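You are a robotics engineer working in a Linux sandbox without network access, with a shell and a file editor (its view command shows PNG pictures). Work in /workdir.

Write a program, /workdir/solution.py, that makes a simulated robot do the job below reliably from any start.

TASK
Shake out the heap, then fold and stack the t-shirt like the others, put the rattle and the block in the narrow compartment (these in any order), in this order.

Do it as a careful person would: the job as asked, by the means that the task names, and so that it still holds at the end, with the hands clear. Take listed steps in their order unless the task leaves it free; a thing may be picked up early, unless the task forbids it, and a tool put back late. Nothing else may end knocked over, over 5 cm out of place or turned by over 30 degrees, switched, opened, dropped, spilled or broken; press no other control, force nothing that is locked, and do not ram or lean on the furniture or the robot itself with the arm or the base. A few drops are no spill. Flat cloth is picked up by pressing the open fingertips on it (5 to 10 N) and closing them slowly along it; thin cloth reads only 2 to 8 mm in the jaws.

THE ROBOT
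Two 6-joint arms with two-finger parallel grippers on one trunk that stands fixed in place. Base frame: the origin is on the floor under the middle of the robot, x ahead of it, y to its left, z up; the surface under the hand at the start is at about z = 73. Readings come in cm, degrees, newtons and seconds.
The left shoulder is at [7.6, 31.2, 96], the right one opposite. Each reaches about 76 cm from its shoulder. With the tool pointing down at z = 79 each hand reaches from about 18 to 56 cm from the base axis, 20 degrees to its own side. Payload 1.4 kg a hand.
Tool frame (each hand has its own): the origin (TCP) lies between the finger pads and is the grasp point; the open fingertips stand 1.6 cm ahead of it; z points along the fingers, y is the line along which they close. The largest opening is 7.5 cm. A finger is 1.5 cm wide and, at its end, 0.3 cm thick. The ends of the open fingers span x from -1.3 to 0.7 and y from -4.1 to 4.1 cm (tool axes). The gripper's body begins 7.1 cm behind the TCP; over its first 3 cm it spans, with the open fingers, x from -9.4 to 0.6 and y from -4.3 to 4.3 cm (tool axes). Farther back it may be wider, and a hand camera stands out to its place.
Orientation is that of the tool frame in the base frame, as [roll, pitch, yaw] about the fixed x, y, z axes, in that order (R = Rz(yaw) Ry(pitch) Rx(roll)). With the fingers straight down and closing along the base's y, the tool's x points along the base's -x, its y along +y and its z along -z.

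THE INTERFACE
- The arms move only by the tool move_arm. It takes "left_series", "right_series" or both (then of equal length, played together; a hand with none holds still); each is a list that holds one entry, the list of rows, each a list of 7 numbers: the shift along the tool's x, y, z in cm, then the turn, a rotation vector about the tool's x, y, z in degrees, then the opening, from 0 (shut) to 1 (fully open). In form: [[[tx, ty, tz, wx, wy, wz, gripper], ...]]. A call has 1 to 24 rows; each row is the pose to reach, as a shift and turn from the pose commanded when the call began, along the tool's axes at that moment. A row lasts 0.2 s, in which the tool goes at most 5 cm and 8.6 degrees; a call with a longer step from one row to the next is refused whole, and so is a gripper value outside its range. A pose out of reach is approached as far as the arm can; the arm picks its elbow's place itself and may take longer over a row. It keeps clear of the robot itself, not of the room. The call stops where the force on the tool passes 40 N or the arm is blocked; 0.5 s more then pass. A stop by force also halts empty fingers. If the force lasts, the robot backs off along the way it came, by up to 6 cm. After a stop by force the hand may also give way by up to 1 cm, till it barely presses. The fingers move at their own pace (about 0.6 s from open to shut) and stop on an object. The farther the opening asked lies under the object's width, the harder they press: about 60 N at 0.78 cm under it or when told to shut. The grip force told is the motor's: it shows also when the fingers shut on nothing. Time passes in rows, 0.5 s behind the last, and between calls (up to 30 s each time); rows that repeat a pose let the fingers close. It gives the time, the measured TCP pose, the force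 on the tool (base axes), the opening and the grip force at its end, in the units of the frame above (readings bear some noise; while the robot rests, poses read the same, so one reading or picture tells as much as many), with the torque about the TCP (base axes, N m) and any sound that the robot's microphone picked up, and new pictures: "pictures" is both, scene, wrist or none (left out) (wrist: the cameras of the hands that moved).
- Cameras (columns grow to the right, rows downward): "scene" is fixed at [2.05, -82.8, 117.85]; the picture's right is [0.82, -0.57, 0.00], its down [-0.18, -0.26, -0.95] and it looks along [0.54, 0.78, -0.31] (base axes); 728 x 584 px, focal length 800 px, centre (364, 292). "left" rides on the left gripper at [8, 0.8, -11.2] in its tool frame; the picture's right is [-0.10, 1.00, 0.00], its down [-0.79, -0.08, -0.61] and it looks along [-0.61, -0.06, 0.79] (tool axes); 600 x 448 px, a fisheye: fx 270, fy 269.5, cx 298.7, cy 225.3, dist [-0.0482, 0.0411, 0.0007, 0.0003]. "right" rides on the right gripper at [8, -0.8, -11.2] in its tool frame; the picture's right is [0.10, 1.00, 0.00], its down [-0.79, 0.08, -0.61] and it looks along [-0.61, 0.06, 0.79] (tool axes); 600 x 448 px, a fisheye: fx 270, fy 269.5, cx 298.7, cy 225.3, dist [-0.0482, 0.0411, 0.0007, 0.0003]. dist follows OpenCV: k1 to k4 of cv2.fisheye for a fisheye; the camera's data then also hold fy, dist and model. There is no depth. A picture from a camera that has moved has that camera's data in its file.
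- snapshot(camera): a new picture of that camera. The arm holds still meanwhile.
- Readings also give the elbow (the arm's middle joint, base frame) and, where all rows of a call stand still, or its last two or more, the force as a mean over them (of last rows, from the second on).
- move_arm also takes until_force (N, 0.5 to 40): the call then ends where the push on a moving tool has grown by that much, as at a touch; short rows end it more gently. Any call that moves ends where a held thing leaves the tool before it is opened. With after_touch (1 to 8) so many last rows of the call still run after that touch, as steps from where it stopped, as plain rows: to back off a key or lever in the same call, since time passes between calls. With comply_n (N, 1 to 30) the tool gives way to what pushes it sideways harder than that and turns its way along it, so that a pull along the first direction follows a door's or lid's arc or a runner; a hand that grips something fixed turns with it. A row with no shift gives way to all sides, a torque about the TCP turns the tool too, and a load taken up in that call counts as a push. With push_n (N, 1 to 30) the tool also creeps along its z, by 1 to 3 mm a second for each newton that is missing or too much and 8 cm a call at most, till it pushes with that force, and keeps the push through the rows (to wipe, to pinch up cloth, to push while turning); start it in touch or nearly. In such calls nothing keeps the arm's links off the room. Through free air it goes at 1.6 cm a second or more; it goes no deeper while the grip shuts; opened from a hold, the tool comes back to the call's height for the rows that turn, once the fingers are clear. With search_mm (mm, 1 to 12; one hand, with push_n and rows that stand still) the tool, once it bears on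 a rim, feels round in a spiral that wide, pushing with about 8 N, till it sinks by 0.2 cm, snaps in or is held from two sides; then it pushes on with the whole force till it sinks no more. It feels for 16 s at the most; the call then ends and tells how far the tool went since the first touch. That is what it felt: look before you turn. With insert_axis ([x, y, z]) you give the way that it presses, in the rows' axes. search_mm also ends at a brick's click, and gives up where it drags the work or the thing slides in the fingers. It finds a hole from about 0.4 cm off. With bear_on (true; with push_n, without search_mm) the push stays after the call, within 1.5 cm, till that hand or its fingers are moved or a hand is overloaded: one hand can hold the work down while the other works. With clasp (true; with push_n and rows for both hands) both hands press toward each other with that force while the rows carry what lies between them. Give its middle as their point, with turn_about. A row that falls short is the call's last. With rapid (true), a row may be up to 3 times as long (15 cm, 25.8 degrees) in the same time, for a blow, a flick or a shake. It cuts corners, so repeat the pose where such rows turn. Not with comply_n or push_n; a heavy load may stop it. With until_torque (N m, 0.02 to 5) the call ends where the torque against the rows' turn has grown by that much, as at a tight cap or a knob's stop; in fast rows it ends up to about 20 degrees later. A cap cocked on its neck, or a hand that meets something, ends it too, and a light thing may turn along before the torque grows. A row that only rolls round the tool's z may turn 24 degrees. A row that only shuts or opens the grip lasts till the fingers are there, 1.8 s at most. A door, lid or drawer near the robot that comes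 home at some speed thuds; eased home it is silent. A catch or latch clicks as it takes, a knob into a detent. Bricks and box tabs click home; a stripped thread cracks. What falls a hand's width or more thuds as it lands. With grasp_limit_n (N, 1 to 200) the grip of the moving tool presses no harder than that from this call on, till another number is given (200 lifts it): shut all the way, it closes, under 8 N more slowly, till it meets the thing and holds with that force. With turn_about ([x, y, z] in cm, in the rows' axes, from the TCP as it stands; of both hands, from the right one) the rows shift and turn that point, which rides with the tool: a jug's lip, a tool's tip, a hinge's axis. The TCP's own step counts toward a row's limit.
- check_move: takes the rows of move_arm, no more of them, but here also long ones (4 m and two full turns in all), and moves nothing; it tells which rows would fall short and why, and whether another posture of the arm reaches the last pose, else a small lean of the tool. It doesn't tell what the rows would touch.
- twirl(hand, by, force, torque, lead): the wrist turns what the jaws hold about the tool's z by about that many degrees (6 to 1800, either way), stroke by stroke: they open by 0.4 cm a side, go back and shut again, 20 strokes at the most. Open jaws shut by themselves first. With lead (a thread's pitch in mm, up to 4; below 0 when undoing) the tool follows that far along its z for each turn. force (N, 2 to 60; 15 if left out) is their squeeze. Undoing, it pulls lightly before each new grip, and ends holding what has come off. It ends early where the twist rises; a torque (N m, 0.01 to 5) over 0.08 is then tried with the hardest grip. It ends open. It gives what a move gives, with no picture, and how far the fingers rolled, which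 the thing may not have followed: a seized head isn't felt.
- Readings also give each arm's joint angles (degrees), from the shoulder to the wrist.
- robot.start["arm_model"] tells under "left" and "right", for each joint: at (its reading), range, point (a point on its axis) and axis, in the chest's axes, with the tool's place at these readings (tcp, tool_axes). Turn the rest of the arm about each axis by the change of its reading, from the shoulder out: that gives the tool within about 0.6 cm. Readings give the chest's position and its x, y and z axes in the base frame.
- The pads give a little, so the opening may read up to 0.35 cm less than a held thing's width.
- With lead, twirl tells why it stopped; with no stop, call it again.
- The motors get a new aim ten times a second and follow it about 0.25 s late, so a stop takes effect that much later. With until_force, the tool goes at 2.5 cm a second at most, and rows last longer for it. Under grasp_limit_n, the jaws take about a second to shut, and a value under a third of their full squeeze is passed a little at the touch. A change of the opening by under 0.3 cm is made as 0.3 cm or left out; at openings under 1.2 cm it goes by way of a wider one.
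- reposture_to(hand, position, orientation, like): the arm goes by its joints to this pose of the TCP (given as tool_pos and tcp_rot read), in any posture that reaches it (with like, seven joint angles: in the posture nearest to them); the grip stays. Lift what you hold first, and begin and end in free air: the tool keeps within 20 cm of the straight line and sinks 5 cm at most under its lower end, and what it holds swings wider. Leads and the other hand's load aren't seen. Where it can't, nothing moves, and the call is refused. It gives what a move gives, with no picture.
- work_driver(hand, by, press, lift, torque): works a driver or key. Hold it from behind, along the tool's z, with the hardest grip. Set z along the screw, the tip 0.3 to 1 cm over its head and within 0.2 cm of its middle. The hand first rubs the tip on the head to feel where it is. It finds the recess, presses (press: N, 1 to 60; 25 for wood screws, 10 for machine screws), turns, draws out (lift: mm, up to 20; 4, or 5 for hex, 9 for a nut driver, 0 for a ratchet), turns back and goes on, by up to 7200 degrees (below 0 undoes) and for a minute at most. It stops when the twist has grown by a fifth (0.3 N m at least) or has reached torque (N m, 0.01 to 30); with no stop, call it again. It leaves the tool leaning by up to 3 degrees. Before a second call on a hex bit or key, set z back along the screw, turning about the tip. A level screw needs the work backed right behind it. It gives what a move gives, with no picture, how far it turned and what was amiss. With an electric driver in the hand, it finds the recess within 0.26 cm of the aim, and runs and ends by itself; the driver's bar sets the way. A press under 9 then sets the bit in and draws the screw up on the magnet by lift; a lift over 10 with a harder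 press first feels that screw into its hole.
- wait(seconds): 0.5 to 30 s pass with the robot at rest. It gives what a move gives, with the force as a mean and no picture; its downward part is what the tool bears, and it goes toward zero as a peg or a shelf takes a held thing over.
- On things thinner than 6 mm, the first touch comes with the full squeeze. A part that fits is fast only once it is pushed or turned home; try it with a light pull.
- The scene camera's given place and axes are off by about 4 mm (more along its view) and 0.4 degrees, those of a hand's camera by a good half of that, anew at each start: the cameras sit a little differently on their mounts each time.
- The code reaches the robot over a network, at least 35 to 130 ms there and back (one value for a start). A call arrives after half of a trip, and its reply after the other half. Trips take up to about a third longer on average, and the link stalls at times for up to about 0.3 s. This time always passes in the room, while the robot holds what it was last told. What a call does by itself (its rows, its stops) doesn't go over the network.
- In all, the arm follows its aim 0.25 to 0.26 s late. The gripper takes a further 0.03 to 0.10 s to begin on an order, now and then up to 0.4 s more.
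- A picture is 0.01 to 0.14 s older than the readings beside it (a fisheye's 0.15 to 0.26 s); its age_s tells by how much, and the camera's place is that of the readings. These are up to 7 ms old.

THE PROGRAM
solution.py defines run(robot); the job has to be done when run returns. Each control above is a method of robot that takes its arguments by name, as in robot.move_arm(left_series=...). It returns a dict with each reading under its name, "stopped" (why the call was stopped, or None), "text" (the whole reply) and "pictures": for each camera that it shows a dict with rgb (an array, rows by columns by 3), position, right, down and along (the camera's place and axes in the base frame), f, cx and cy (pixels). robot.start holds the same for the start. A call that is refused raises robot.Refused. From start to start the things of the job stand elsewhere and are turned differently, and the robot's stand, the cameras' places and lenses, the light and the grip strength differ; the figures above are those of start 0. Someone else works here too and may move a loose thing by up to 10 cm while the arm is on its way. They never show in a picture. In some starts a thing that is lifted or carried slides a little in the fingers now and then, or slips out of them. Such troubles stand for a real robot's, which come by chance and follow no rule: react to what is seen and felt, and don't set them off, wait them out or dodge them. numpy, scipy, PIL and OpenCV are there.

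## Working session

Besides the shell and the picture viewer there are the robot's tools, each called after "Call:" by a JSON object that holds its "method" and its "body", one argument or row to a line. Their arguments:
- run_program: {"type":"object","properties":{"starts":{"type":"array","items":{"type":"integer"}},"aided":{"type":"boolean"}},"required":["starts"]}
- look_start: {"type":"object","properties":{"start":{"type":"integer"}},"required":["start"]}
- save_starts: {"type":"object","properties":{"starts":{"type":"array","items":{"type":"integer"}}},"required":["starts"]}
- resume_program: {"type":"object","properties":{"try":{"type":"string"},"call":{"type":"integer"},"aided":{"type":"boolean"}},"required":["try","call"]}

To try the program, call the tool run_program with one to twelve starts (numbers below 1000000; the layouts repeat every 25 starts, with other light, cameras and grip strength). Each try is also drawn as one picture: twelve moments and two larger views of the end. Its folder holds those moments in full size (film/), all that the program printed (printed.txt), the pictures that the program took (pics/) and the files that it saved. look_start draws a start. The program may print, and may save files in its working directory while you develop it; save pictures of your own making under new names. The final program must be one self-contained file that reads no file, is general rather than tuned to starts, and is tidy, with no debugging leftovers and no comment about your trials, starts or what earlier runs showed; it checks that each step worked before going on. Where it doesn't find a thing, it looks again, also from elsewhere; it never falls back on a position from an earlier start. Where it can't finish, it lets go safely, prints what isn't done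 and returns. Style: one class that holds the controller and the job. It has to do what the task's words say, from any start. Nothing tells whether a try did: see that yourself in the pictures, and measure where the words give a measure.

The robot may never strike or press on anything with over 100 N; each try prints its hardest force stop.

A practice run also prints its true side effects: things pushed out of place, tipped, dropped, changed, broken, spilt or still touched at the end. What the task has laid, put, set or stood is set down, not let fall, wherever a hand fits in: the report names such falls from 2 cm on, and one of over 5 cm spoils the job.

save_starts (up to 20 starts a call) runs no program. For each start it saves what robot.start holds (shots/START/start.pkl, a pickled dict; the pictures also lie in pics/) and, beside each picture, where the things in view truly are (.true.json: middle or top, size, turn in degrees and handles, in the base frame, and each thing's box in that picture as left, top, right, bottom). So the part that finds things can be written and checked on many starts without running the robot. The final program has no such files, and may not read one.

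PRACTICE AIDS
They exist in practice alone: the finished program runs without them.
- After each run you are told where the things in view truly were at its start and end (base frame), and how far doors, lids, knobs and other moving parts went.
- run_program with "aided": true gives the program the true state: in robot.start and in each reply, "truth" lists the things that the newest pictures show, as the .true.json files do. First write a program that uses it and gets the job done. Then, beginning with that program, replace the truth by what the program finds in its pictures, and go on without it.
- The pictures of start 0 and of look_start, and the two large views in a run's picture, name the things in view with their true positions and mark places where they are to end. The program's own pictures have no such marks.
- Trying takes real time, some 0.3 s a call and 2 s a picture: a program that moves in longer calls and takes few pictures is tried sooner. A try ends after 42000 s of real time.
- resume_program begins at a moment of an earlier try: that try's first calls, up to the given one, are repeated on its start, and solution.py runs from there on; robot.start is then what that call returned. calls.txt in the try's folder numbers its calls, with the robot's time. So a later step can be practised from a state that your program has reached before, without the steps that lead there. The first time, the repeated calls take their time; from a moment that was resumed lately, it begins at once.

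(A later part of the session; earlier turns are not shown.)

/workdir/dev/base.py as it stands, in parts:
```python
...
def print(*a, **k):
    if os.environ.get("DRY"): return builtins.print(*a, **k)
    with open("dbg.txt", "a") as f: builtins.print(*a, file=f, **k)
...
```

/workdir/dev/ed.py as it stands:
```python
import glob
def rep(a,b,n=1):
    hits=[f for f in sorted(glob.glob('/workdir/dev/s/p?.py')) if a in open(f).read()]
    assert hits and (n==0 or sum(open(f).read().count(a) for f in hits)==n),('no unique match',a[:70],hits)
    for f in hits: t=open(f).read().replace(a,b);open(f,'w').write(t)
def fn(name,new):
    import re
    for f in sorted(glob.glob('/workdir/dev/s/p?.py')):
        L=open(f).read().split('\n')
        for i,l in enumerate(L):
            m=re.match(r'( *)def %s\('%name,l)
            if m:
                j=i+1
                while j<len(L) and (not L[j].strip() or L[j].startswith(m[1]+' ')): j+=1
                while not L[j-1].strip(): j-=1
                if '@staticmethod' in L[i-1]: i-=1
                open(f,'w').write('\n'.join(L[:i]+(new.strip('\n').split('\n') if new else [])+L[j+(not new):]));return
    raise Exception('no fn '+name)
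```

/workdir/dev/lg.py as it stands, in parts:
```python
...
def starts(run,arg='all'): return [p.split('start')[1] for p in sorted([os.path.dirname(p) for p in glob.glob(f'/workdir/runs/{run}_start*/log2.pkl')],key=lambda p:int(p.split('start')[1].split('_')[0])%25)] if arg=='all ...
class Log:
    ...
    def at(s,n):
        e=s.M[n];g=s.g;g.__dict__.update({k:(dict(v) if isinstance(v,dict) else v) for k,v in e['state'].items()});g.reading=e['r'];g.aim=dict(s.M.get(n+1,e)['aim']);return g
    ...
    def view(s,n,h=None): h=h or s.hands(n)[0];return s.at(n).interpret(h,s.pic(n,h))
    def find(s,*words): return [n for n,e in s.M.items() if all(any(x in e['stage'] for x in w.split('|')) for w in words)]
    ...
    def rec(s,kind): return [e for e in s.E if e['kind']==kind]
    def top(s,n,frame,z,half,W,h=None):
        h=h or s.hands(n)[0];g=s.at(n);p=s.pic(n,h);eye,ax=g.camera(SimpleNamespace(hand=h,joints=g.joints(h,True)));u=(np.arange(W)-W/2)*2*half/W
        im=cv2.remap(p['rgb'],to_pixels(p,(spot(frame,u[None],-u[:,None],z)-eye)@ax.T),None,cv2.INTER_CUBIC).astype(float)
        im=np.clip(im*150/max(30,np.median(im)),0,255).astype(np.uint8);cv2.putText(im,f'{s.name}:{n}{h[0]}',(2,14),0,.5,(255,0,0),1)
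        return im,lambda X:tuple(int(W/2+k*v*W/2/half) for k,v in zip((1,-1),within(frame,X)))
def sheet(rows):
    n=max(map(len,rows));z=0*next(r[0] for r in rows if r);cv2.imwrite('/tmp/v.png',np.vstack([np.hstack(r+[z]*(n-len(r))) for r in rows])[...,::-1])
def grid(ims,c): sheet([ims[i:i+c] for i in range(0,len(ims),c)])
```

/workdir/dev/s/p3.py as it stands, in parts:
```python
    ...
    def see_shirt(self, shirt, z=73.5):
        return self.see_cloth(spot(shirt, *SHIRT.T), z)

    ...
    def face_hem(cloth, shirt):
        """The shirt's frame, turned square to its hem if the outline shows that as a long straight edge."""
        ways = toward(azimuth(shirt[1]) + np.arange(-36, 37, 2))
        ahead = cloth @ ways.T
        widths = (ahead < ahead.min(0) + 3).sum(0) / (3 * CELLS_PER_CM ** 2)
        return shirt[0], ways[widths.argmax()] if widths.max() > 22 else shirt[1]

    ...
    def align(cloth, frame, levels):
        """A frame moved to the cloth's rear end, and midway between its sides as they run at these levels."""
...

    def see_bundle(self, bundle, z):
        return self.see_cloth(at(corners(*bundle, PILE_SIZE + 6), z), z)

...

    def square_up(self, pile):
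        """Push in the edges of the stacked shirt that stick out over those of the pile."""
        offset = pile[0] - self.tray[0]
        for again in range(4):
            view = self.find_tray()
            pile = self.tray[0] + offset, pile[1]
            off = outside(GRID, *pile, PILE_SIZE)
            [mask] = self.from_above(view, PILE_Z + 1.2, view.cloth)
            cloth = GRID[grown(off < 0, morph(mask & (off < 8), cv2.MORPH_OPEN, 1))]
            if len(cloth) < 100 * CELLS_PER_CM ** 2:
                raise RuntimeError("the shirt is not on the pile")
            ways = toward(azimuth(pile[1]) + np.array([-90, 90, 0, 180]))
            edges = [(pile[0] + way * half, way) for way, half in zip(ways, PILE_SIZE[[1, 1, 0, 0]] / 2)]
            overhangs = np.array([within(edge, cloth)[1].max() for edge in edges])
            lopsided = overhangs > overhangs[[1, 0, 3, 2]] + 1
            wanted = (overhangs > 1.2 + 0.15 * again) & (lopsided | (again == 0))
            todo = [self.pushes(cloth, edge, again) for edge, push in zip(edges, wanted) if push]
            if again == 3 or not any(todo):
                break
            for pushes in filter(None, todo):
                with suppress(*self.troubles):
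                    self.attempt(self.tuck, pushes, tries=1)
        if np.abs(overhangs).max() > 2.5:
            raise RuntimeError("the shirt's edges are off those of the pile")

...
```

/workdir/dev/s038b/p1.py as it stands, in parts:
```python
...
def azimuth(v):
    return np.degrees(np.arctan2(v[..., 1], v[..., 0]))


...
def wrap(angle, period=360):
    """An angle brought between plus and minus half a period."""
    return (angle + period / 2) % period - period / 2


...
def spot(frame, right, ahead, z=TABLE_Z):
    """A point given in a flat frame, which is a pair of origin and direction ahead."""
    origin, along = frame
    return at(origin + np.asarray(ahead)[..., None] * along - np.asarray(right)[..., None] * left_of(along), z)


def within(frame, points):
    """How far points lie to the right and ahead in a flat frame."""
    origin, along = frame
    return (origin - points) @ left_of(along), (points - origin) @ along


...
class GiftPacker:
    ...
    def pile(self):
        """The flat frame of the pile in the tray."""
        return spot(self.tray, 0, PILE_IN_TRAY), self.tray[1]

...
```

Call:
{"method": "run_program", "body": {
  "starts": [509,534,506,531,504,510,515,519,500,516,522,513],
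  "aided": true
}}

```text
start 509: the program ran to its end; ended at 648 s after 328 calls; force stops 0; side effects: none; picture: runs/039_start509/film.png
truly, at the start (base frame, cm): green baby t-shirt middle [49.6, -5.7, 75.3], its own corners (two of the hem, then the upper outer ends) [[43.4, 1.0, 73.2], [41.9, -8.0, 74.5], [44.8, -14.9, 74.1], [56.6, 2.4, 73.1]], the middle of its top edge [52.1, -16.7, 74.5], 24% lying open; rattle middle [67.6, 14.9, 74.6], turned -97.0 degrees; narrow compartment top [30.0, -47.1, 73.6], turned -138.0 degrees; block middle [51.2, 21.8, 74.9], turned 148.0 degrees; folded baby t-shirt middle [18.0, -34.1, 76.6], turned -137.0 degrees; folded baby t-shirt middle [18.7, -34.1, 74.6], turned -140.0 degrees; wooden gift tray middle [21.5, -37.5, 74.3], turned -138.0 degrees
truly, at the end (base frame, cm): green baby t-shirt middle [48.5, -7.5, 73.5], its own corners (two of the hem, then the upper outer ends) [[54.9, 16.0, 73.6], [70.4, -7.7, 74.1], [53.0, -30.8, 74.0], [29.4, 3.3, 73.2]], the middle of its top edge [45.1, -11.3, 73.2], 80% lying open; rattle middle [23.0, -52.8, 75.2], turned 16.0 degrees; narrow compartment top [27.1, -51.0, 73.6], turned -164.0 degrees; block middle [33.0, -49.7, 75.5], turned 46.0 degrees; folded baby t-shirt middle [21.9, -34.1, 76.6], turned -163.0 degrees; folded baby t-shirt middle [22.2, -34.0, 74.6], turned -166.0 degrees; wooden gift tray middle [23.6, -38.6, 74.3], turned -164.0 degrees
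truly, parts that move: light switch rocker turns from -7 (shut) to 7 (open) degrees: -7 at the start, -7 to -7 on the way, -7 at the end
Trouble in spread: the collar is tucked under.
Trouble in spread: the shirt does not lie open.
Trouble in spread: the shirt does not lie open.
Trouble in spread: the shirt does not lie open.
Not done: folding and stacking the shirt neatly (the shirt does not lie open).

start 534: the program ran to its end; ended at 551 s after 290 calls; force stops 0; side effects: baby tee is still touched; picture: runs/039_start534/film.png
truly, at the start (base frame, cm): green baby t-shirt middle [49.6, -5.7, 75.3], its own corners (two of the hem, then the upper outer ends) [[43.4, 1.0, 73.2], [41.9, -8.0, 74.5], [44.8, -14.9, 74.1], [56.6, 2.4, 73.1]], the middle of its top edge [52.1, -16.7, 74.5], 24% lying open; rattle middle [67.6, 14.9, 74.6], turned -97.0 degrees; narrow compartment top [30.0, -47.1, 73.6], turned -138.0 degrees; block middle [51.2, 21.8, 74.9], turned 148.0 degrees; folded baby t-shirt middle [18.0, -34.1, 76.6], turned -137.0 degrees; folded baby t-shirt middle [18.7, -34.1, 74.6], turned -140.0 degrees; wooden gift tray middle [21.5, -37.5, 74.3], turned -138.0 degrees
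truly, at the end (base frame, cm): green baby t-shirt middle [22.1, -32.0, 79.2], its own corners (two of the hem, then the upper outer ends) [[26.3, -33.5, 79.9], [16.1, -34.9, 79.3], [20.9, -37.9, 77.8], [21.8, -35.1, 79.1]], the middle of its top edge [24.2, -41.5, 77.8], 25% lying open; rattle middle [23.4, -53.2, 75.2], turned 16.0 degrees; narrow compartment top [27.0, -52.0, 73.6], turned -165.0 degrees; block middle [33.1, -50.3, 75.5], turned 31.0 degrees; folded baby t-shirt middle [21.7, -34.9, 76.6], turned -165.0 degrees; folded baby t-shirt middle [22.3, -34.8, 74.6], turned -166.0 degrees; wooden gift tray middle [23.6, -39.5, 74.3], turned -165.0 degrees
truly, parts that move: light switch rocker turns from -7 (shut) to 7 (open) degrees: -7 at the start, -7 to -7 on the way, -7 at the end
Trouble in spread: practice: second shake asked for.
Not done: keeping the shirt clear of the robot (the tray's place lies under its beam).

start 506: the program ran to its end; ended at 591 s after 303 calls; force stops 0; side effects: none; picture: runs/039_start506/film.png
truly, at the start (base frame, cm): green baby t-shirt middle [41.0, -31.5, 75.3], its own corners (two of the hem, then the upper outer ends) [[33.8, -25.9, 73.2], [33.7, -35.0, 74.5], [37.7, -41.3, 74.1], [46.6, -22.3, 73.1]], the middle of its top edge [45.2, -41.9, 74.5], 24% lying open; rattle middle [58.0, 2.8, 74.6], turned -12.0 degrees; narrow compartment top [24.0, -61.8, 73.6], turned -144.0 degrees; block middle [43.2, -11.3, 74.9], turned -13.0 degrees; folded baby t-shirt middle [13.3, -47.6, 76.6], turned -143.0 degrees; folded baby t-shirt middle [13.9, -47.7, 74.6], turned -145.0 degrees; wooden gift tray middle [16.5, -51.3, 74.3], turned -144.0 degrees
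truly, at the end (base frame, cm): green baby t-shirt middle [38.0, -54.0, 75.1], its own corners (two of the hem, then the upper outer ends) [[43.1, -38.1, 73.3], [55.3, -50.6, 74.0], [38.3, -64.4, 73.8], [28.4, -43.6, 73.3]], the middle of its top edge [35.2, -62.3, 76.5], 37% lying open; rattle middle [16.7, -69.3, 75.2], turned -169.0 degrees; narrow compartment top [20.0, -68.2, 73.6], turned -169.0 degrees; block middle [26.3, -67.4, 75.5], turned -79.0 degrees; folded baby t-shirt middle [16.1, -50.9, 76.6], turned -167.0 degrees; folded baby t-shirt middle [16.6, -50.7, 74.6], turned -170.0 degrees; wooden gift tray middle [17.5, -55.6, 74.3], turned -169.0 degrees
truly, parts that move: light switch rocker turns from -7 (shut) to 7 (open) degrees: -7 at the start, -7 to -7 on the way, -7 at the end
Trouble in spread: practice: second shake asked for.
Trouble in spread: the shirt does not lie open.
Trouble in spread: the shirt does not lie open.
Trouble in spread: the shirt does not lie open.
Not done: folding and stacking the shirt neatly (the shirt does not lie open).

start 531: the program ran to its end; ended at 502 s after 258 calls; force stops 0; side effects: none; picture: runs/039_start531/film.png
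truly, at the start (base frame, cm): green baby t-shirt middle [41.0, -31.5, 75.3], its own corners (two of the hem, then the upper outer ends) [[33.8, -25.9, 73.2], [33.7, -35.0, 74.5], [37.7, -41.3, 74.1], [46.6, -22.3, 73.1]], the middle of its top edge [45.2, -41.9, 74.5], 24% lying open; rattle middle [58.0, 2.8, 74.6], turned -12.0 degrees; narrow compartment top [24.0, -61.8, 73.6], turned -144.0 degrees; block middle [43.2, -11.3, 74.9], turned -13.0 degrees; folded baby t-shirt middle [13.3, -47.6, 76.6], turned -143.0 degrees; folded baby t-shirt middle [13.9, -47.7, 74.6], turned -145.0 degrees; wooden gift tray middle [16.5, -51.3, 74.3], turned -144.0 degrees
truly, at the end (base frame, cm): green baby t-shirt middle [48.1, -17.8, 73.6], its own corners (two of the hem, then the upper outer ends) [[39.2, -23.0, 74.2], [58.7, -32.6, 74.5], [68.1, -21.2, 73.9], [31.2, -3.5, 73.4]], the middle of its top edge [54.2, -3.4, 73.2], 74% lying open; rattle middle [17.0, -69.1, 75.2], turned -168.0 degrees; narrow compartment top [20.1, -68.2, 73.6], turned -168.0 degrees; block middle [26.3, -67.0, 75.5], turned -79.0 degrees; folded baby t-shirt middle [16.1, -50.9, 76.6], turned -167.0 degrees; folded baby t-shirt middle [16.6, -50.7, 74.6], turned -170.0 degrees; wooden gift tray middle [17.5, -55.6, 74.3], turned -168.0 degrees
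truly, parts that move: light switch rocker turns from -7 (shut) to 7 (open) degrees: -7 at the start, -7 to -7 on the way, -7 at the end
Trouble in spread: practice: second shake asked for.
Trouble in spread: the shirt does not lie open.
Trouble in spread: the shirt did not fall open.
Trouble in spread: the shirt does not lie open.
Not done: folding and stacking the shirt neatly (the shirt does not lie open).

start 504: the program ran to its end; ended at 464 s after 231 calls; force stops 0; side effects: none; picture: runs/039_start504/film.png
truly, at the start (base frame, cm): green baby t-shirt middle [35.3, -29.7, 75.3], its own corners (two of the hem, then the upper outer ends) [[26.6, -27.1, 73.2], [29.8, -35.7, 74.5], [35.8, -40.1, 74.1], [37.2, -19.2, 73.1]], the middle of its top edge [43.0, -38.0, 74.5], 24% lying open; rattle middle [70.5, -25.7, 74.6], turned -153.0 degrees; narrow compartment top [28.4, -63.4, 73.6], turned -127.0 degrees; block middle [71.0, 4.5, 74.9], turned -92.0 degrees; folded baby t-shirt middle [14.0, -53.0, 76.6], turned -126.0 degrees; folded baby t-shirt middle [15.0, -52.7, 74.6], turned -128.0 degrees; wooden gift tray middle [18.1, -55.6, 74.3], turned -127.0 degrees
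truly, at the end (base frame, cm): green baby t-shirt middle [11.4, -57.4, 79.1], its own corners (two of the hem, then the upper outer ends) [[21.9, -54.8, 78.6], [10.1, -60.9, 78.7], [15.7, -56.4, 79.9], [14.6, -56.2, 78.5]], the middle of its top edge [19.0, -61.8, 77.9], 26% lying open; rattle middle [29.9, -65.5, 75.2], turned 73.0 degrees; narrow compartment top [30.9, -62.4, 73.6], turned -108.0 degrees; block middle [32.9, -56.2, 75.5], turned 163.0 degrees; folded baby t-shirt middle [13.8, -57.3, 76.6], turned -106.0 degrees; folded baby t-shirt middle [14.4, -56.9, 74.6], turned -109.0 degrees; wooden gift tray middle [18.6, -58.5, 74.3], turned -108.0 degrees
truly, parts that move: light switch rocker turns from -7 (shut) to 7 (open) degrees: -7 at the start, -7 to -7 on the way, -7 at the end
Trouble in make room: a move was stopped: stopped in row 2 (right hand): the held thing left the tool; the commanded pose is now the measured one.
Trouble in spread: practice: second shake asked for.

start 510: the program ran to its end; ended at 550 s after 266 calls; force stops 0; side effects: none; picture: runs/039_start510/film.png
truly, at the start (base frame, cm): green baby t-shirt middle [42.3, -37.8, 75.3], its own corners (two of the hem, then the upper outer ends) [[34.8, -32.6, 73.2], [35.3, -41.8, 74.5], [39.6, -47.9, 74.1], [47.4, -28.3, 73.1]], the middle of its top edge [47.1, -48.0, 74.5], 24% lying open; rattle middle [62.8, -11.0, 74.6], turned -171.0 degrees; narrow compartment top [31.6, -71.7, 73.6], turned -131.0 degrees; block middle [44.6, -7.8, 74.9], turned 160.0 degrees; folded baby t-shirt middle [18.0, -60.4, 76.6], turned -130.0 degrees; folded baby t-shirt middle [18.9, -60.3, 74.6], turned -132.0 degrees; wooden gift tray middle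 [21.9, -63.3, 74.3], turned -131.0 degrees
truly, at the end (base frame, cm): green baby t-shirt middle [16.8, -58.3, 79.1], its own corners (two of the hem, then the upper outer ends) [[23.2, -57.6, 78.5], [14.9, -63.7, 79.7], [17.2, -64.8, 78.2], [25.8, -60.6, 77.9]], the middle of its top edge [24.9, -65.5, 77.8], 31% lying open; rattle middle [30.1, -73.2, 75.2], turned 49.0 degrees; narrow compartment top [32.2, -71.3, 73.6], turned -132.0 degrees; block middle [36.0, -65.9, 75.5], turned 48.0 degrees; folded baby t-shirt middle [18.5, -59.8, 76.6], turned -130.0 degrees; folded baby t-shirt middle [19.5, -59.8, 74.6], turned -133.0 degrees; wooden gift tray middle [22.6, -62.8, 74.3], turned -132.0 degrees
truly, parts that move: light switch rocker turns from -7 (shut) to 7 (open) degrees: -7 at the start, -7 to -7 on the way, -7 at the end
Trouble in spread: the collar is tucked under.

start 515: the program ran to its end; ended at 508 s after 246 calls; force stops 0; side effects: none; picture: runs/039_start515/film.png
truly, at the start (base frame, cm): green baby t-shirt middle [34.4, -34.5, 75.3], its own corners (two of the hem, then the upper outer ends) [[25.5, -32.8, 73.2], [29.6, -40.9, 74.5], [36.1, -44.7, 74.1], [35.2, -23.7, 73.1]], the middle of its top edge [43.0, -41.8, 74.5], 24% lying open; rattle middle [63.1, -6.3, 74.6], turned -94.0 degrees; narrow compartment top [21.3, -71.4, 73.6], turned -111.0 degrees; block middle [51.4, 4.5, 74.9], turned -53.0 degrees; folded baby t-shirt middle [4.7, -65.3, 76.6], turned -110.0 degrees; wooden gift tray middle [9.4, -66.7, 74.3], turned -111.0 degrees; folded baby t-shirt middle [5.5, -64.7, 74.6], turned -113.0 degrees
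truly, at the end (base frame, cm): green baby t-shirt middle [4.7, -64.9, 79.1], its own corners (two of the hem, then the upper outer ends) [[11.1, -66.4, 79.5], [1.4, -71.4, 79.5], [10.6, -65.8, 80.0], [10.4, -64.3, 78.8]], the middle of its top edge [13.1, -67.0, 77.8], 28% lying open; rattle middle [21.7, -72.2, 75.2], turned 71.0 degrees; narrow compartment top [22.5, -70.9, 73.6], turned -111.0 degrees; block middle [24.0, -63.8, 75.5], turned -95.0 degrees
truly, parts that move: light switch rocker turns from -7 (shut) to 7 (open) degrees: -7 at the start, -7 to -7 on the way, -7 at the end
Trouble in spread: practice: second shake asked for.

start 519: the program ran to its end; ended at 573 s after 284 calls; force stops 0; side effects: none; picture: runs/039_start519/film.png
truly, at the start (base frame, cm): green baby t-shirt middle [36.6, -39.6, 75.3], its own corners (two of the hem, then the upper outer ends) [[29.1, -34.4, 73.2], [29.5, -43.5, 74.5], [33.9, -49.6, 74.1], [41.6, -30.1, 73.1]], the middle of its top edge [41.4, -49.7, 74.5], 24% lying open; rattle middle [66.1, -15.3, 74.6], turned -34.0 degrees; narrow compartment top [21.3, -74.3, 73.6], turned -120.0 degrees; block middle [41.0, -12.0, 74.9], turned -97.0 degrees; folded baby t-shirt middle [5.8, -65.7, 76.6], turned -119.0 degrees; folded baby t-shirt middle [6.7, -65.2, 74.6], turned -122.0 degrees; wooden gift tray middle [10.2, -67.8, 74.3], turned -120.0 degrees
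truly, at the end (base frame, cm): green baby t-shirt middle [6.8, -67.2, 79.3], its own corners (two of the hem, then the upper outer ends) [[7.0, -63.7, 80.5], [12.5, -68.7, 77.8], [15.4, -74.4, 74.6], [13.4, -69.0, 79.5]], the middle of its top edge [13.4, -73.5, 80.2], 28% lying open; rattle middle [19.7, -77.9, 75.2], turned -120.0 degrees; narrow compartment top [21.9, -74.5, 73.6], turned -120.0 degrees; block middle [24.0, -68.6, 75.5], turned -120.0 degrees; folded baby t-shirt middle [6.3, -66.0, 76.6], turned -119.0 degrees
truly, parts that move: light switch rocker turns from -7 (shut) to 7 (open) degrees: -7 at the start, -7 to -7 on the way, -7 at the end
Trouble in spread: practice: second shake asked for.

start 500: the program ran to its end; ended at 627 s after 303 calls; force stops 0; side effects: none; picture: runs/039_start500/film.png
truly, at the start (base frame, cm): green baby t-shirt middle [44.4, 3.1, 75.3], its own corners (two of the hem, then the upper outer ends) [[35.4, 2.1, 73.2], [41.7, -4.5, 74.5], [49.0, -6.2, 74.1], [41.9, 13.6, 73.1]], the middle of its top edge [54.7, -1.3, 74.5], 24% lying open; rattle middle [42.5, 17.4, 74.6], turned -37.0 degrees; narrow compartment top [62.3, -28.6, 73.6], turned -84.0 degrees; block middle [57.9, 27.3, 74.9], turned 166.0 degrees; folded baby t-shirt middle [44.7, -30.8, 76.6], turned -83.0 degrees; folded baby t-shirt middle [45.2, -29.9, 74.6], turned -86.0 degrees; wooden gift tray middle [49.5, -29.9, 74.3], turned -84.0 degrees
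truly, at the end (base frame, cm): green baby t-shirt middle [50.8, 10.1, 73.5], its own corners (two of the hem, then the upper outer ends) [[72.6, 20.7, 73.3], [64.6, -6.7, 73.4], [36.6, -9.0, 73.7], [43.9, 32.3, 74.0]], the middle of its top edge [45.8, 10.3, 73.2], 80% lying open; rattle middle [61.7, -33.1, 75.2], turned -83.0 degrees; narrow compartment top [62.3, -28.6, 73.6], turned -84.0 degrees; block middle [60.8, -22.8, 75.5], turned 97.0 degrees; folded baby t-shirt middle [44.7, -30.8, 76.6], turned -83.0 degrees
truly, parts that move: light switch rocker turns from -7 (shut) to 7 (open) degrees: -7 at the start, -7 to -7 on the way, -7 at the end
Trouble in spread: practice: second shake asked for.
Trouble in spread: the shirt does not lie open.
Trouble in spread: the shirt does not lie open.
Trouble in spread: the shirt does not lie open.
Not done: folding and stacking the shirt neatly (the shirt does not lie open).

start 516: the program ran to its end; ended at 763 s after 352 calls; force stops 0; side effects: none; picture: runs/039_start516/film.png
truly, at the start (base frame, cm): green baby t-shirt middle [44.8, -28.9, 75.3], its own corners (two of the hem, then the upper outer ends) [[36.1, -31.8, 73.2], [43.7, -36.9, 74.5], [51.2, -37.1, 74.1], [40.2, -19.2, 73.1]], the middle of its top edge [55.8, -31.1, 74.5], 24% lying open; rattle middle [40.7, -4.9, 74.6], turned -47.0 degrees; narrow compartment top [64.3, -59.4, 73.6], turned -83.0 degrees; block middle [51.2, 15.9, 74.9], turned -176.0 degrees; folded baby t-shirt middle [46.8, -61.9, 76.6], turned -82.0 degrees; folded baby t-shirt middle [47.3, -61.0, 74.6], turned -84.0 degrees; wooden gift tray middle [51.6, -60.9, 74.3], turned -83.0 degrees
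truly, at the end (base frame, cm): green baby t-shirt middle [46.4, -61.0, 79.1], its own corners (two of the hem, then the upper outer ends) [[53.6, -58.7, 78.5], [49.8, -61.4, 78.7], [53.0, -58.6, 79.1], [51.1, -60.1, 78.4]], the middle of its top edge [56.4, -60.2, 79.2], 26% lying open; rattle middle [65.1, -61.3, 75.2], turned -82.0 degrees; narrow compartment top [64.4, -58.5, 73.6], turned -83.0 degrees; block middle [63.7, -52.0, 75.5], turned 157.0 degrees
truly, parts that move: light switch rocker turns from -7 (shut) to 7 (open) degrees: -7 at the start, -7 to -7 on the way, -7 at the end
Trouble in spread: practice: second shake asked for.
Trouble in spread: the shirt does not lie open.
Trouble in spread: the shirt does not lie open.

start 522: the program ran to its end; ended at 596 s after 289 calls; force stops 0; side effects: none; picture: runs/039_start522/film.png
truly, at the start (base frame, cm): green baby t-shirt middle [47.1, -4.9, 75.3], its own corners (two of the hem, then the upper outer ends) [[38.0, -4.8, 73.2], [43.6, -12.1, 74.5], [50.6, -14.7, 74.1], [45.9, 5.8, 73.1]], the middle of its top edge [56.9, -10.5, 74.5], 24% lying open; rattle middle [40.7, 39.3, 74.6], turned -101.0 degrees; narrow compartment top [65.1, -43.3, 73.6], turned -87.0 degrees; block middle [38.9, 22.0, 74.9], turned -47.0 degrees
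truly, at the end (base frame, cm): green baby t-shirt middle [50.3, 4.8, 73.4], its own corners (two of the hem, then the upper outer ends) [[71.6, 16.4, 73.2], [65.5, -11.8, 73.4], [36.1, -14.5, 74.2], [42.4, 26.8, 73.8]], the middle of its top edge [44.8, 4.8, 73.2], 80% lying open; rattle middle [65.6, -46.3, 75.2], turned 94.0 degrees; narrow compartment top [65.1, -43.3, 73.6], turned -87.0 degrees; block middle [63.1, -36.4, 75.5], turned -102.0 degrees
truly, parts that move: light switch rocker turns from -7 (shut) to 7 (open) degrees: -7 at the start, -7 to -7 on the way, -7 at the end
Trouble in spread: practice: second shake asked for.
Trouble in spread: the shirt does not lie open.
Trouble in spread: the shirt does not lie open.
Trouble in spread: the shirt does not lie open.
Not done: folding and stacking the shirt neatly (the shirt does not lie open).

start 513: the program ran to its end; ended at 562 s after 270 calls; force stops 0; side effects: none; picture: runs/039_start513/film.png
truly, at the start (base frame, cm): green baby t-shirt middle [39.8, -33.7, 75.3], its own corners (two of the hem, then the upper outer ends) [[31.2, -31.1, 73.2], [34.4, -39.6, 74.6], [40.4, -44.1, 74.2], [41.7, -23.1, 73.1]], the middle of its top edge [47.5, -41.9, 74.5], 24% lying open; rattle middle [62.1, -0.6, 74.6], turned 71.0 degrees; narrow compartment top [36.0, -59.3, 73.6], turned -130.0 degrees; block middle [46.8, -15.6, 74.9], turned -51.0 degrees; folded baby t-shirt middle [22.3, -48.1, 76.6], turned -129.0 degrees; folded baby t-shirt middle [23.2, -47.9, 74.6], turned -132.0 degrees; wooden gift tray middle [26.2, -51.0, 74.3], turned -130.0 degrees
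truly, at the end (base frame, cm): green baby t-shirt middle [22.9, -49.2, 80.0], its own corners (two of the hem, then the upper outer ends) [[24.5, -49.4, 79.5], [22.5, -51.0, 81.3], [20.9, -48.8, 81.0], [25.0, -44.9, 78.8]], the middle of its top edge [27.0, -57.0, 77.8], 21% lying open; rattle middle [36.7, -64.2, 75.2], turned -131.0 degrees; narrow compartment top [39.0, -61.9, 73.6], turned -131.0 degrees; block middle [42.4, -56.8, 75.5], turned -132.0 degrees; folded baby t-shirt middle [25.3, -50.6, 76.6], turned -129.0 degrees; folded baby t-shirt middle [26.2, -50.5, 74.6], turned -132.0 degrees; wooden gift tray middle [29.3, -53.5, 74.3], turned -131.0 degrees
truly, parts that move: light switch rocker turns from -7 (shut) to 7 (open) degrees: -7 at the start, -7 to -7 on the way, -7 at the end
Trouble in spread: practice: second shake asked for.
Trouble in square up: the shirt's edges are off those of the pile.
Trouble in square up: the shirt's edges are off those of the pile.
Not done: folding and stacking the shirt neatly (the shirt's edges are off those of the pile).
```

```bash
cd /workdir/dev; cp final_035.py ../solution.py; cat sh3.py | head -30; cat sh2.py | head -30
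```

```text
from lg import *
D=pickle.load(open('/tmp/sh1.pkl','rb'))+pickle.load(open('/tmp/sh2.pkl','rb'));R=[];G=GiftPacker
for d in D:
    c=d['cloth'];ways=toward(azimuth(d['before'][1])+np.arange(-36,37,2));a=c@ways.T;w=((a<a.min(0)+3).sum(0)/48).max()
    f=G.align(c,G.face_hem(c,d['before']),d['levels']);da=wrap(azimuth(f[1])-azimuth(d['frame'][1]))
    if max(d['levels'])>16: R.append((da,length(f[0]-d['frame'][0]),w))
    if abs(da)>1 or w<23: print(d['s'],d['i'],'w %.1f da %.1f turn %.0f'%(w,da,wrap(azimuth(f[1])-azimuth(d['plan'][1]))))
print(np.percentile(R,[5,50,95],axis=0))
ims=[]
for run,s in (('038','459'),('033','202'),('032','142')):
    L=Log(run,s);plan=L.rec('plan_shirt')[0]['out']
    for n in L.find('pick_sleeves','look')+[x for x in L.find('smooth','look')[-1:]]:
        v=L.view(n);g=L.at(n);g.view_of=lambda *a:v;im,P=L.top(n,(spot(plan,0,19),plan[1]),73.5,36,300)
        g.pinch=lambda grips,*a:[cv2.circle(im,P(q[0]),4,(255,0,0),2) for q in grips.values()];g.pick_sleeves(plan);ims.append(im)
grid(ims,5)
from lg import *
D=pickle.load(open('/tmp/sh1.pkl','rb'))+pickle.load(open('/tmp/sh2.pkl','rb'));R=[]
for d in D:
    if max(d['levels'])<16: continue
    x,y=within(d['frame'],d['cloth']);top=np.array([y[abs(x-k)<.3].max(initial=0) for k in (-13,-9,-5,0,5,9,13)])
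    R.append((min(top[4],top[2]),d,top,len(x)/16,wrap(azimuth(d['frame'][1])-azimuth(d['plan'][1]))))
R.sort(key=lambda r:r[0])
for m,d,top,area,a in R[:24]: print(d['s'],d['i'],'last' if d['last'] else '    ',top,'area %.0f turn %.0f'%(area,a))
T=np.array([r[2] for r in R if r[1]['last']]);print(np.percentile(T,[10,50,90],axis=0),np.percentile([r[3] for r in R if r[1]['last']],[5,50,95]),np.sort([r[4] for r in R if r[1]['last']]).round())
grid([r[1]['im'] for r in R[:24]],8)
```

```bash
cd /workdir/dev; export OMP_NUM_THREADS=1; cat > sm.py <<'E'
from lg import *
rows=[];N=int(sys.argv[3]) if len(sys.argv)>3 else 8
for s in sys.argv[2].split(','):
    L=Log(sys.argv[1],s);plan=L.rec('plan_shirt')[0]['out'];row=[]
    for n in [n for n in L.find('smooth|pick_sleeves','look') if n+1 not in L.find('look')][:N]:
        im,P=L.top(n,(spot(plan,0,19),plan[1]),73.5,32,210);cv2.putText(im,L.M[n]['stage'][0][:6],(2,204),0,.4,(255,0,0),1);row.append(im)
    rows.append(row)
sheet(rows)
E
python sm.py 039 509,510,534,506,531,500,516 9
```

```text
(no output)
```

View /tmp/v.png

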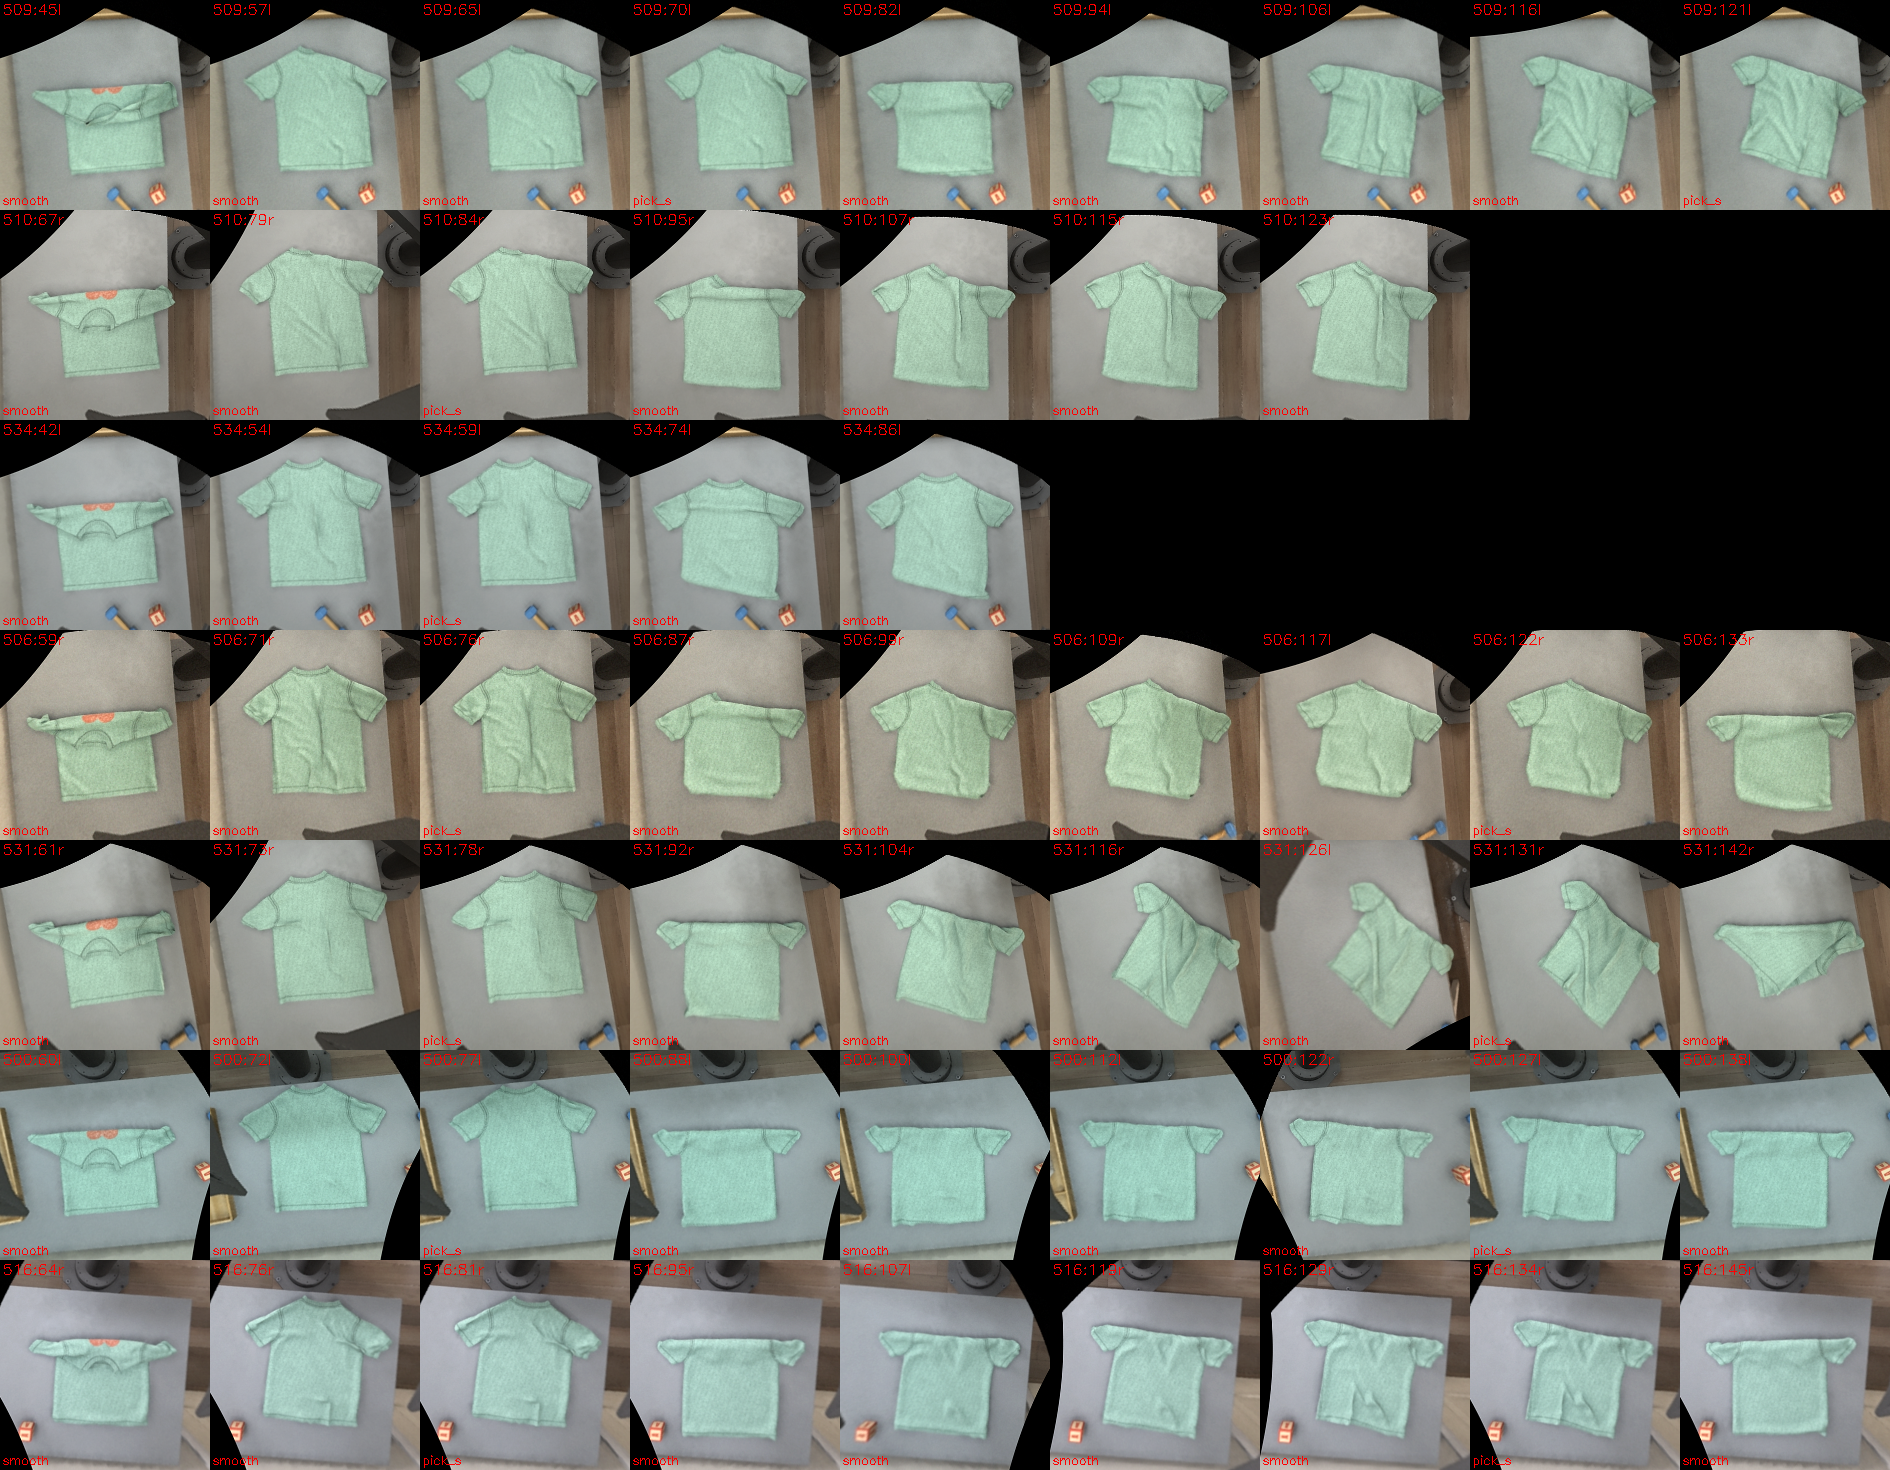

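```bash
cd /workdir/dev; export OMP_NUM_THREADS=1; cat > tk.py <<'E'
from lg import *
out=[]
for run in sys.argv[1].split(','):
  for s in starts(run):
    try: L=Log(run,s);plan=L.rec('plan_shirt')[0]['out']
    except Exception: continue
    stop=min(L.find('pick_sleeves')+L.find('fold')+[9999]);N=[n for n in L.find('smooth','look') if n<stop and n+1 not in L.find('look')]
    if len(N)<2: continue
    n=N[-1];v=L.view(n);g=L.at(n);g.view_of=lambda *a:v;c=g.see_shirt(plan);f=g.align(c,g.face_hem(c,plan),range(3,19))
    x,y=within(f,c);top=np.array([y[abs(x-k)<.3].max(initial=0) for k in (-13,-9,-5,0,5,9,13)])
    out.append(dict(run=run,s=s,n=n,top=top,im=L.top(n,(spot(f,0,19),f[1]),73.5,28,200)[0],a=azimuth(plan[1])%360,turn=wrap(azimuth(f[1])-azimuth(plan[1])),cloth=c,f=f,table=g.table,k=len(N)))
pickle.dump(out,open(sys.argv[2],'wb'))
E
python tk.py 031,032,038 /tmp/tk1.pkl & python tk.py 033,034,039 /tmp/tk2.pkl; wait; python - <<'E'
from lg import *
D=pickle.load(open('/tmp/tk1.pkl','rb'))+pickle.load(open('/tmp/tk2.pkl','rb'));D.sort(key=lambda d:min(d['top'][2],d['top'][4]))
print(len(D),sum(d['a']>200 for d in D))
for d in D[:18]: print(d['run'],d['s'],int(d['s'])%25,'a %.0f turn %.0f'%(d['a'],d['turn']),d['k'],d['top'])
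print(np.percentile([d['top'] for d in D],[10,50,90],axis=0));print(np.sort([d['turn'] for d in D]).round())
grid([d['im'] for d in D[:18]],9)
E
```

```text
67 38
038 459 9 a 220 turn -18 2 [24.9 29.3 32.5 34.9 35.2 34.5 31.7]
039 509 9 a 220 turn 4 3 [33.8 36.  37.8 35.6 33.6 31.9 29.5]
038 484 9 a 220 turn 1 3 [34.2 36.2 38.1 36.4 34.1 32.3 31. ]
032 135 10 a 225 turn 2 2 [34.1 36.5 38.3 36.7 34.7 33.2 31.4]
031 123 23 a 170 turn 1 3 [34.1 36.3 37.8 36.6 34.9 33.  30.8]
039 510 10 a 225 turn 6 2 [34.1 36.4 38.1 36.7 35.  33.4 32.4]
039 515 15 a 225 turn -5 2 [30.8 34.7 35.4 36.1 36.1 34.  32.2]
038 434 9 a 220 turn 2 2 [34.6 36.8 38.4 37.2 35.5 33.8 32.2]
038 431 6 a 220 turn 0 2 [33.7 36.2 38.1 37.3 35.9 34.1 31.6]
039 504 4 a 225 turn 2 2 [33.4 36.1 37.3 36.6 36.  33.6 32.1]
038 481 6 a 220 turn 2 2 [33.6 36.3 37.9 37.1 36.3 34.6 32.9]
038 440 15 a 225 turn -3 2 [32.  35.4 36.4 36.8 36.5 34.3 32.3]
031 110 10 a 220 turn 1 2 [34.6 36.6 38.4 37.  36.4 34.7 32.8]
034 168 18 a 180 turn 6 2 [32.8 35.4 37.1 36.3 36.6 34.2 32.1]
031 113 13 a 225 turn -3 2 [34.  36.3 37.3 36.9 36.7 34.4 32.8]
031 126 1 a 170 turn -6 2 [34.2 36.1 36.9 36.6 36.8 34.9 33.3]
033 153 3 a 180 turn -9 2 [34.5 36.7 38.3 36.6 36.9 34.5 32.1]
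039 519 19 a 225 turn 5 2 [34.3 36.3 37.9 36.6 36.9 35.  33.3]
[[33.3 35.8 37.2 36.4 35.8 33.8 31.9]
 [34.1 36.3 38.  36.9 37.5 35.  32.9]
 [34.5 36.8 38.6 37.3 38.4 35.7 33.7]]
[-18. -10.  -9.  -7.  -7.  -7.  -7.  -6.  -5.  -5.  -4.  -4.  -4.  -4.  -4.  -3.  -3.  -3.  -2.  -2.  -2.  -1.  -1.  -1.  -0.  -0.  -0.  -0.  -0.   0.   0.   0.   0.   1.   1.   1.   1.   1.   1.   1.   1.   2.   2.
   2.   2.   2.   2.   2.   2.   2.   2.   3.   3.   4.   4.   4.   5.   5.   5.   5.   5.   5.   6.   6.   7.   7.   8.]
```

View /tmp/v.png

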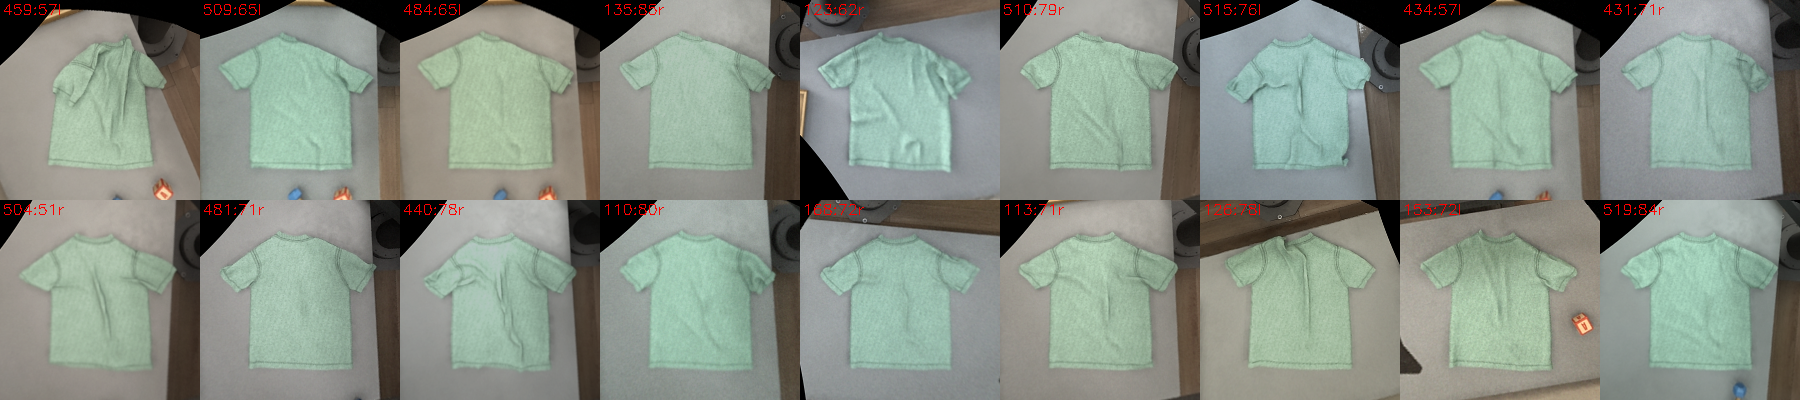

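```bash
cd /workdir/dev; ls; grep -l "resume\|state" *.py *.sh | tr '\n' ' '; echo; cat e18.py | head -40; sed -n 77,84p ../runs/039_start510/calls.txt | cut -c1-150
```

```text
ab.py
base.py
base_old.py
bc.py
bd.py
beam2.py
beam3.py
beam4.py
beam5.py
big.py
build.sh
bv.py
bz.py
cal.pkl
cal2.py
cal3.py
cal4.py
calib.py
cam.py
cb.py
cu.py
cu2.py
cu3.py
cuts.py
dall.sh
data.py
dry.py
dry2.py
dry3.py
e.py
e1.py
e10.py
e11.py
e12.py
e13.py
e14.py
e15.py
e16.py
e17.py
e18.py
e2.py
e3.py
e4.py
e5.py
e6.py
e7.py
e8.py
e9.py
ed.py
ev.py
f459.py
f459b.py
fh.py
fin.py
final_035.py
fr.py
fr2.py
fv.py
gp.py
hc.py
heap.py
hf.py
hg.py
judge.py
k1.py
lay.py
layouts.pkl
lg.py
lib.py
mklay.py
multi.py
nk.py
oe.py
oe2.py
ol.py
om.py
pd.py
pick.py
pk.py
pm.py
ps.py
px.py
rsy.py
s
s020
s021
s022
s023
s024
s025
s026
s027
s028
s029
s030
s031
s032
s033
s034
s034b
s035
s038b
se.py
seg.py
seq.py
sf.py
sh.py
sh2.py
sh3.py
show.py
sm.py
sp.py
sq.py
sv.py
sz.py
t.py
t1.py
t10.py
t11.py
t12.py
t13.py
t14.py
t15.py
t16.py
t17.py
t18.py
t19.py
t2.py
t20.py
t21.py
t22.py
t23.py
t24.py
t25.py
t26.py
t27.py
t28.py
t29.py
t3.py
t30.py
t31.py
t32.py
t33.py
t34.py
t35.py
t36.py
t37.py
t38.py
t39.py
t4.py
t40.py
t41.py
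t42.py
t43.py
t44.py
t45.py
t46.py
t47.py
t48.py
t49.py
t5.py
t50.py
t51.py
t52.py
t53.py
t54.py
t55.py
t56.py
t57.py
t58.py
t59.py
t6.py
t60.py
t61.py
t62.py
t63.py
t64.py
t7.py
t8.py
t9.py
tab.py
tb.py
tcal.py
theap.py
tidy1.py
tk.py
tl.py
tm.py
tops.py
ts.py
ttab.py
ttip.py
ty.py
var.py
var0.py
vis.py
wrap.py
beam3.py beam5.py bv.py fv.py lg.py sq.py sv.py t22.py t36.py t42.py t43.py t60.py tb.py wrap.py 
from ed import *
import re,glob
rep('''MIDDLE_Z = {"rattle": 74.6, "block": 74.9, "heap": 75.0, "pile": PILE_Z}
TOYS = ("rattle", "block")
TOY_SIZE = {"rattle": np.array([11.4, 3.8, 3.3]), "block": np.array([3.8, 3.8, 3.8])}
TOY_OPENING = {"rattle": 0.55, "block": 0.9}
TOY_GRIP_Z = {"rattle": 73.4, "block": 74.0}
TOY_IN_COMPARTMENT = {"rattle": 3.9, "block": -6.4}
''','''MIDDLE_Z = {"rattle": 74.6, "block": 74.9, "heap": 75.0, "pile": PILE_Z}
TOYS = {"rattle": SimpleNamespace(size=np.array([11.4, 3.8, 3.3]), opening=0.55, grip_z=73.4, width=1.3, place=3.9),
        "block": SimpleNamespace(size=np.array([3.8, 3.8, 3.8]), opening=0.9, grip_z=74.0, width=3.8, place=-6.4)}
''')
for f in glob.glob('s/p?.py'):
    t=open(f).read()
    for a,b in (('SIZE','size'),('OPENING','opening'),('GRIP_Z','grip_z'),('IN_COMPARTMENT','place')): t=re.sub(r'TOY_%s\[([^\]]+)\]'%a,r'TOYS[\1].%s'%b,t)
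    open(f,'w').write(t)
rep("0.7 < self.width(hand) < 4.4","abs(self.width(hand) - TOYS[name].width) < 0.6")
rep("sides[hand] - 0.2, 10.35","sides[hand] - 0.5, 10.35")
77 160.3 s move_arm
78 164.7 s move_arm
79 165.4 s move_arm
80 166.5 s move_arm
81 167.3 s move_arm
82 168.4 s move_arm
83 169.8 s move_arm
84 170.6 s move_arm
```

```bash
cd /workdir/dev; export OMP_NUM_THREADS=1; python - <<'E'
from lg import *
rows=[[],[]]
for run,s in (('031','123'),('032','135'),('038','434'),('038','484'),('038','431')):
    L=Log(run,s);N=L.find('see_bundle','look');n=N[-1];g=L.at(n);ax=[e for e in L.rec('axis') if 'stack' in e['stage']][0]['out'][0]
    rows[0].append(L.top(n,(spot(ax,0,10),ax[1]),75,15,330)[0])
    n=L.find('square_up','look')[-1];g=L.at(n+1 if n+1 in L.M else n);p=g.pile();rows[1].append(L.top(n,(p[0],-p[1]),79,15,330)[0])
sheet(rows)
E
```

```text
(no output)
```

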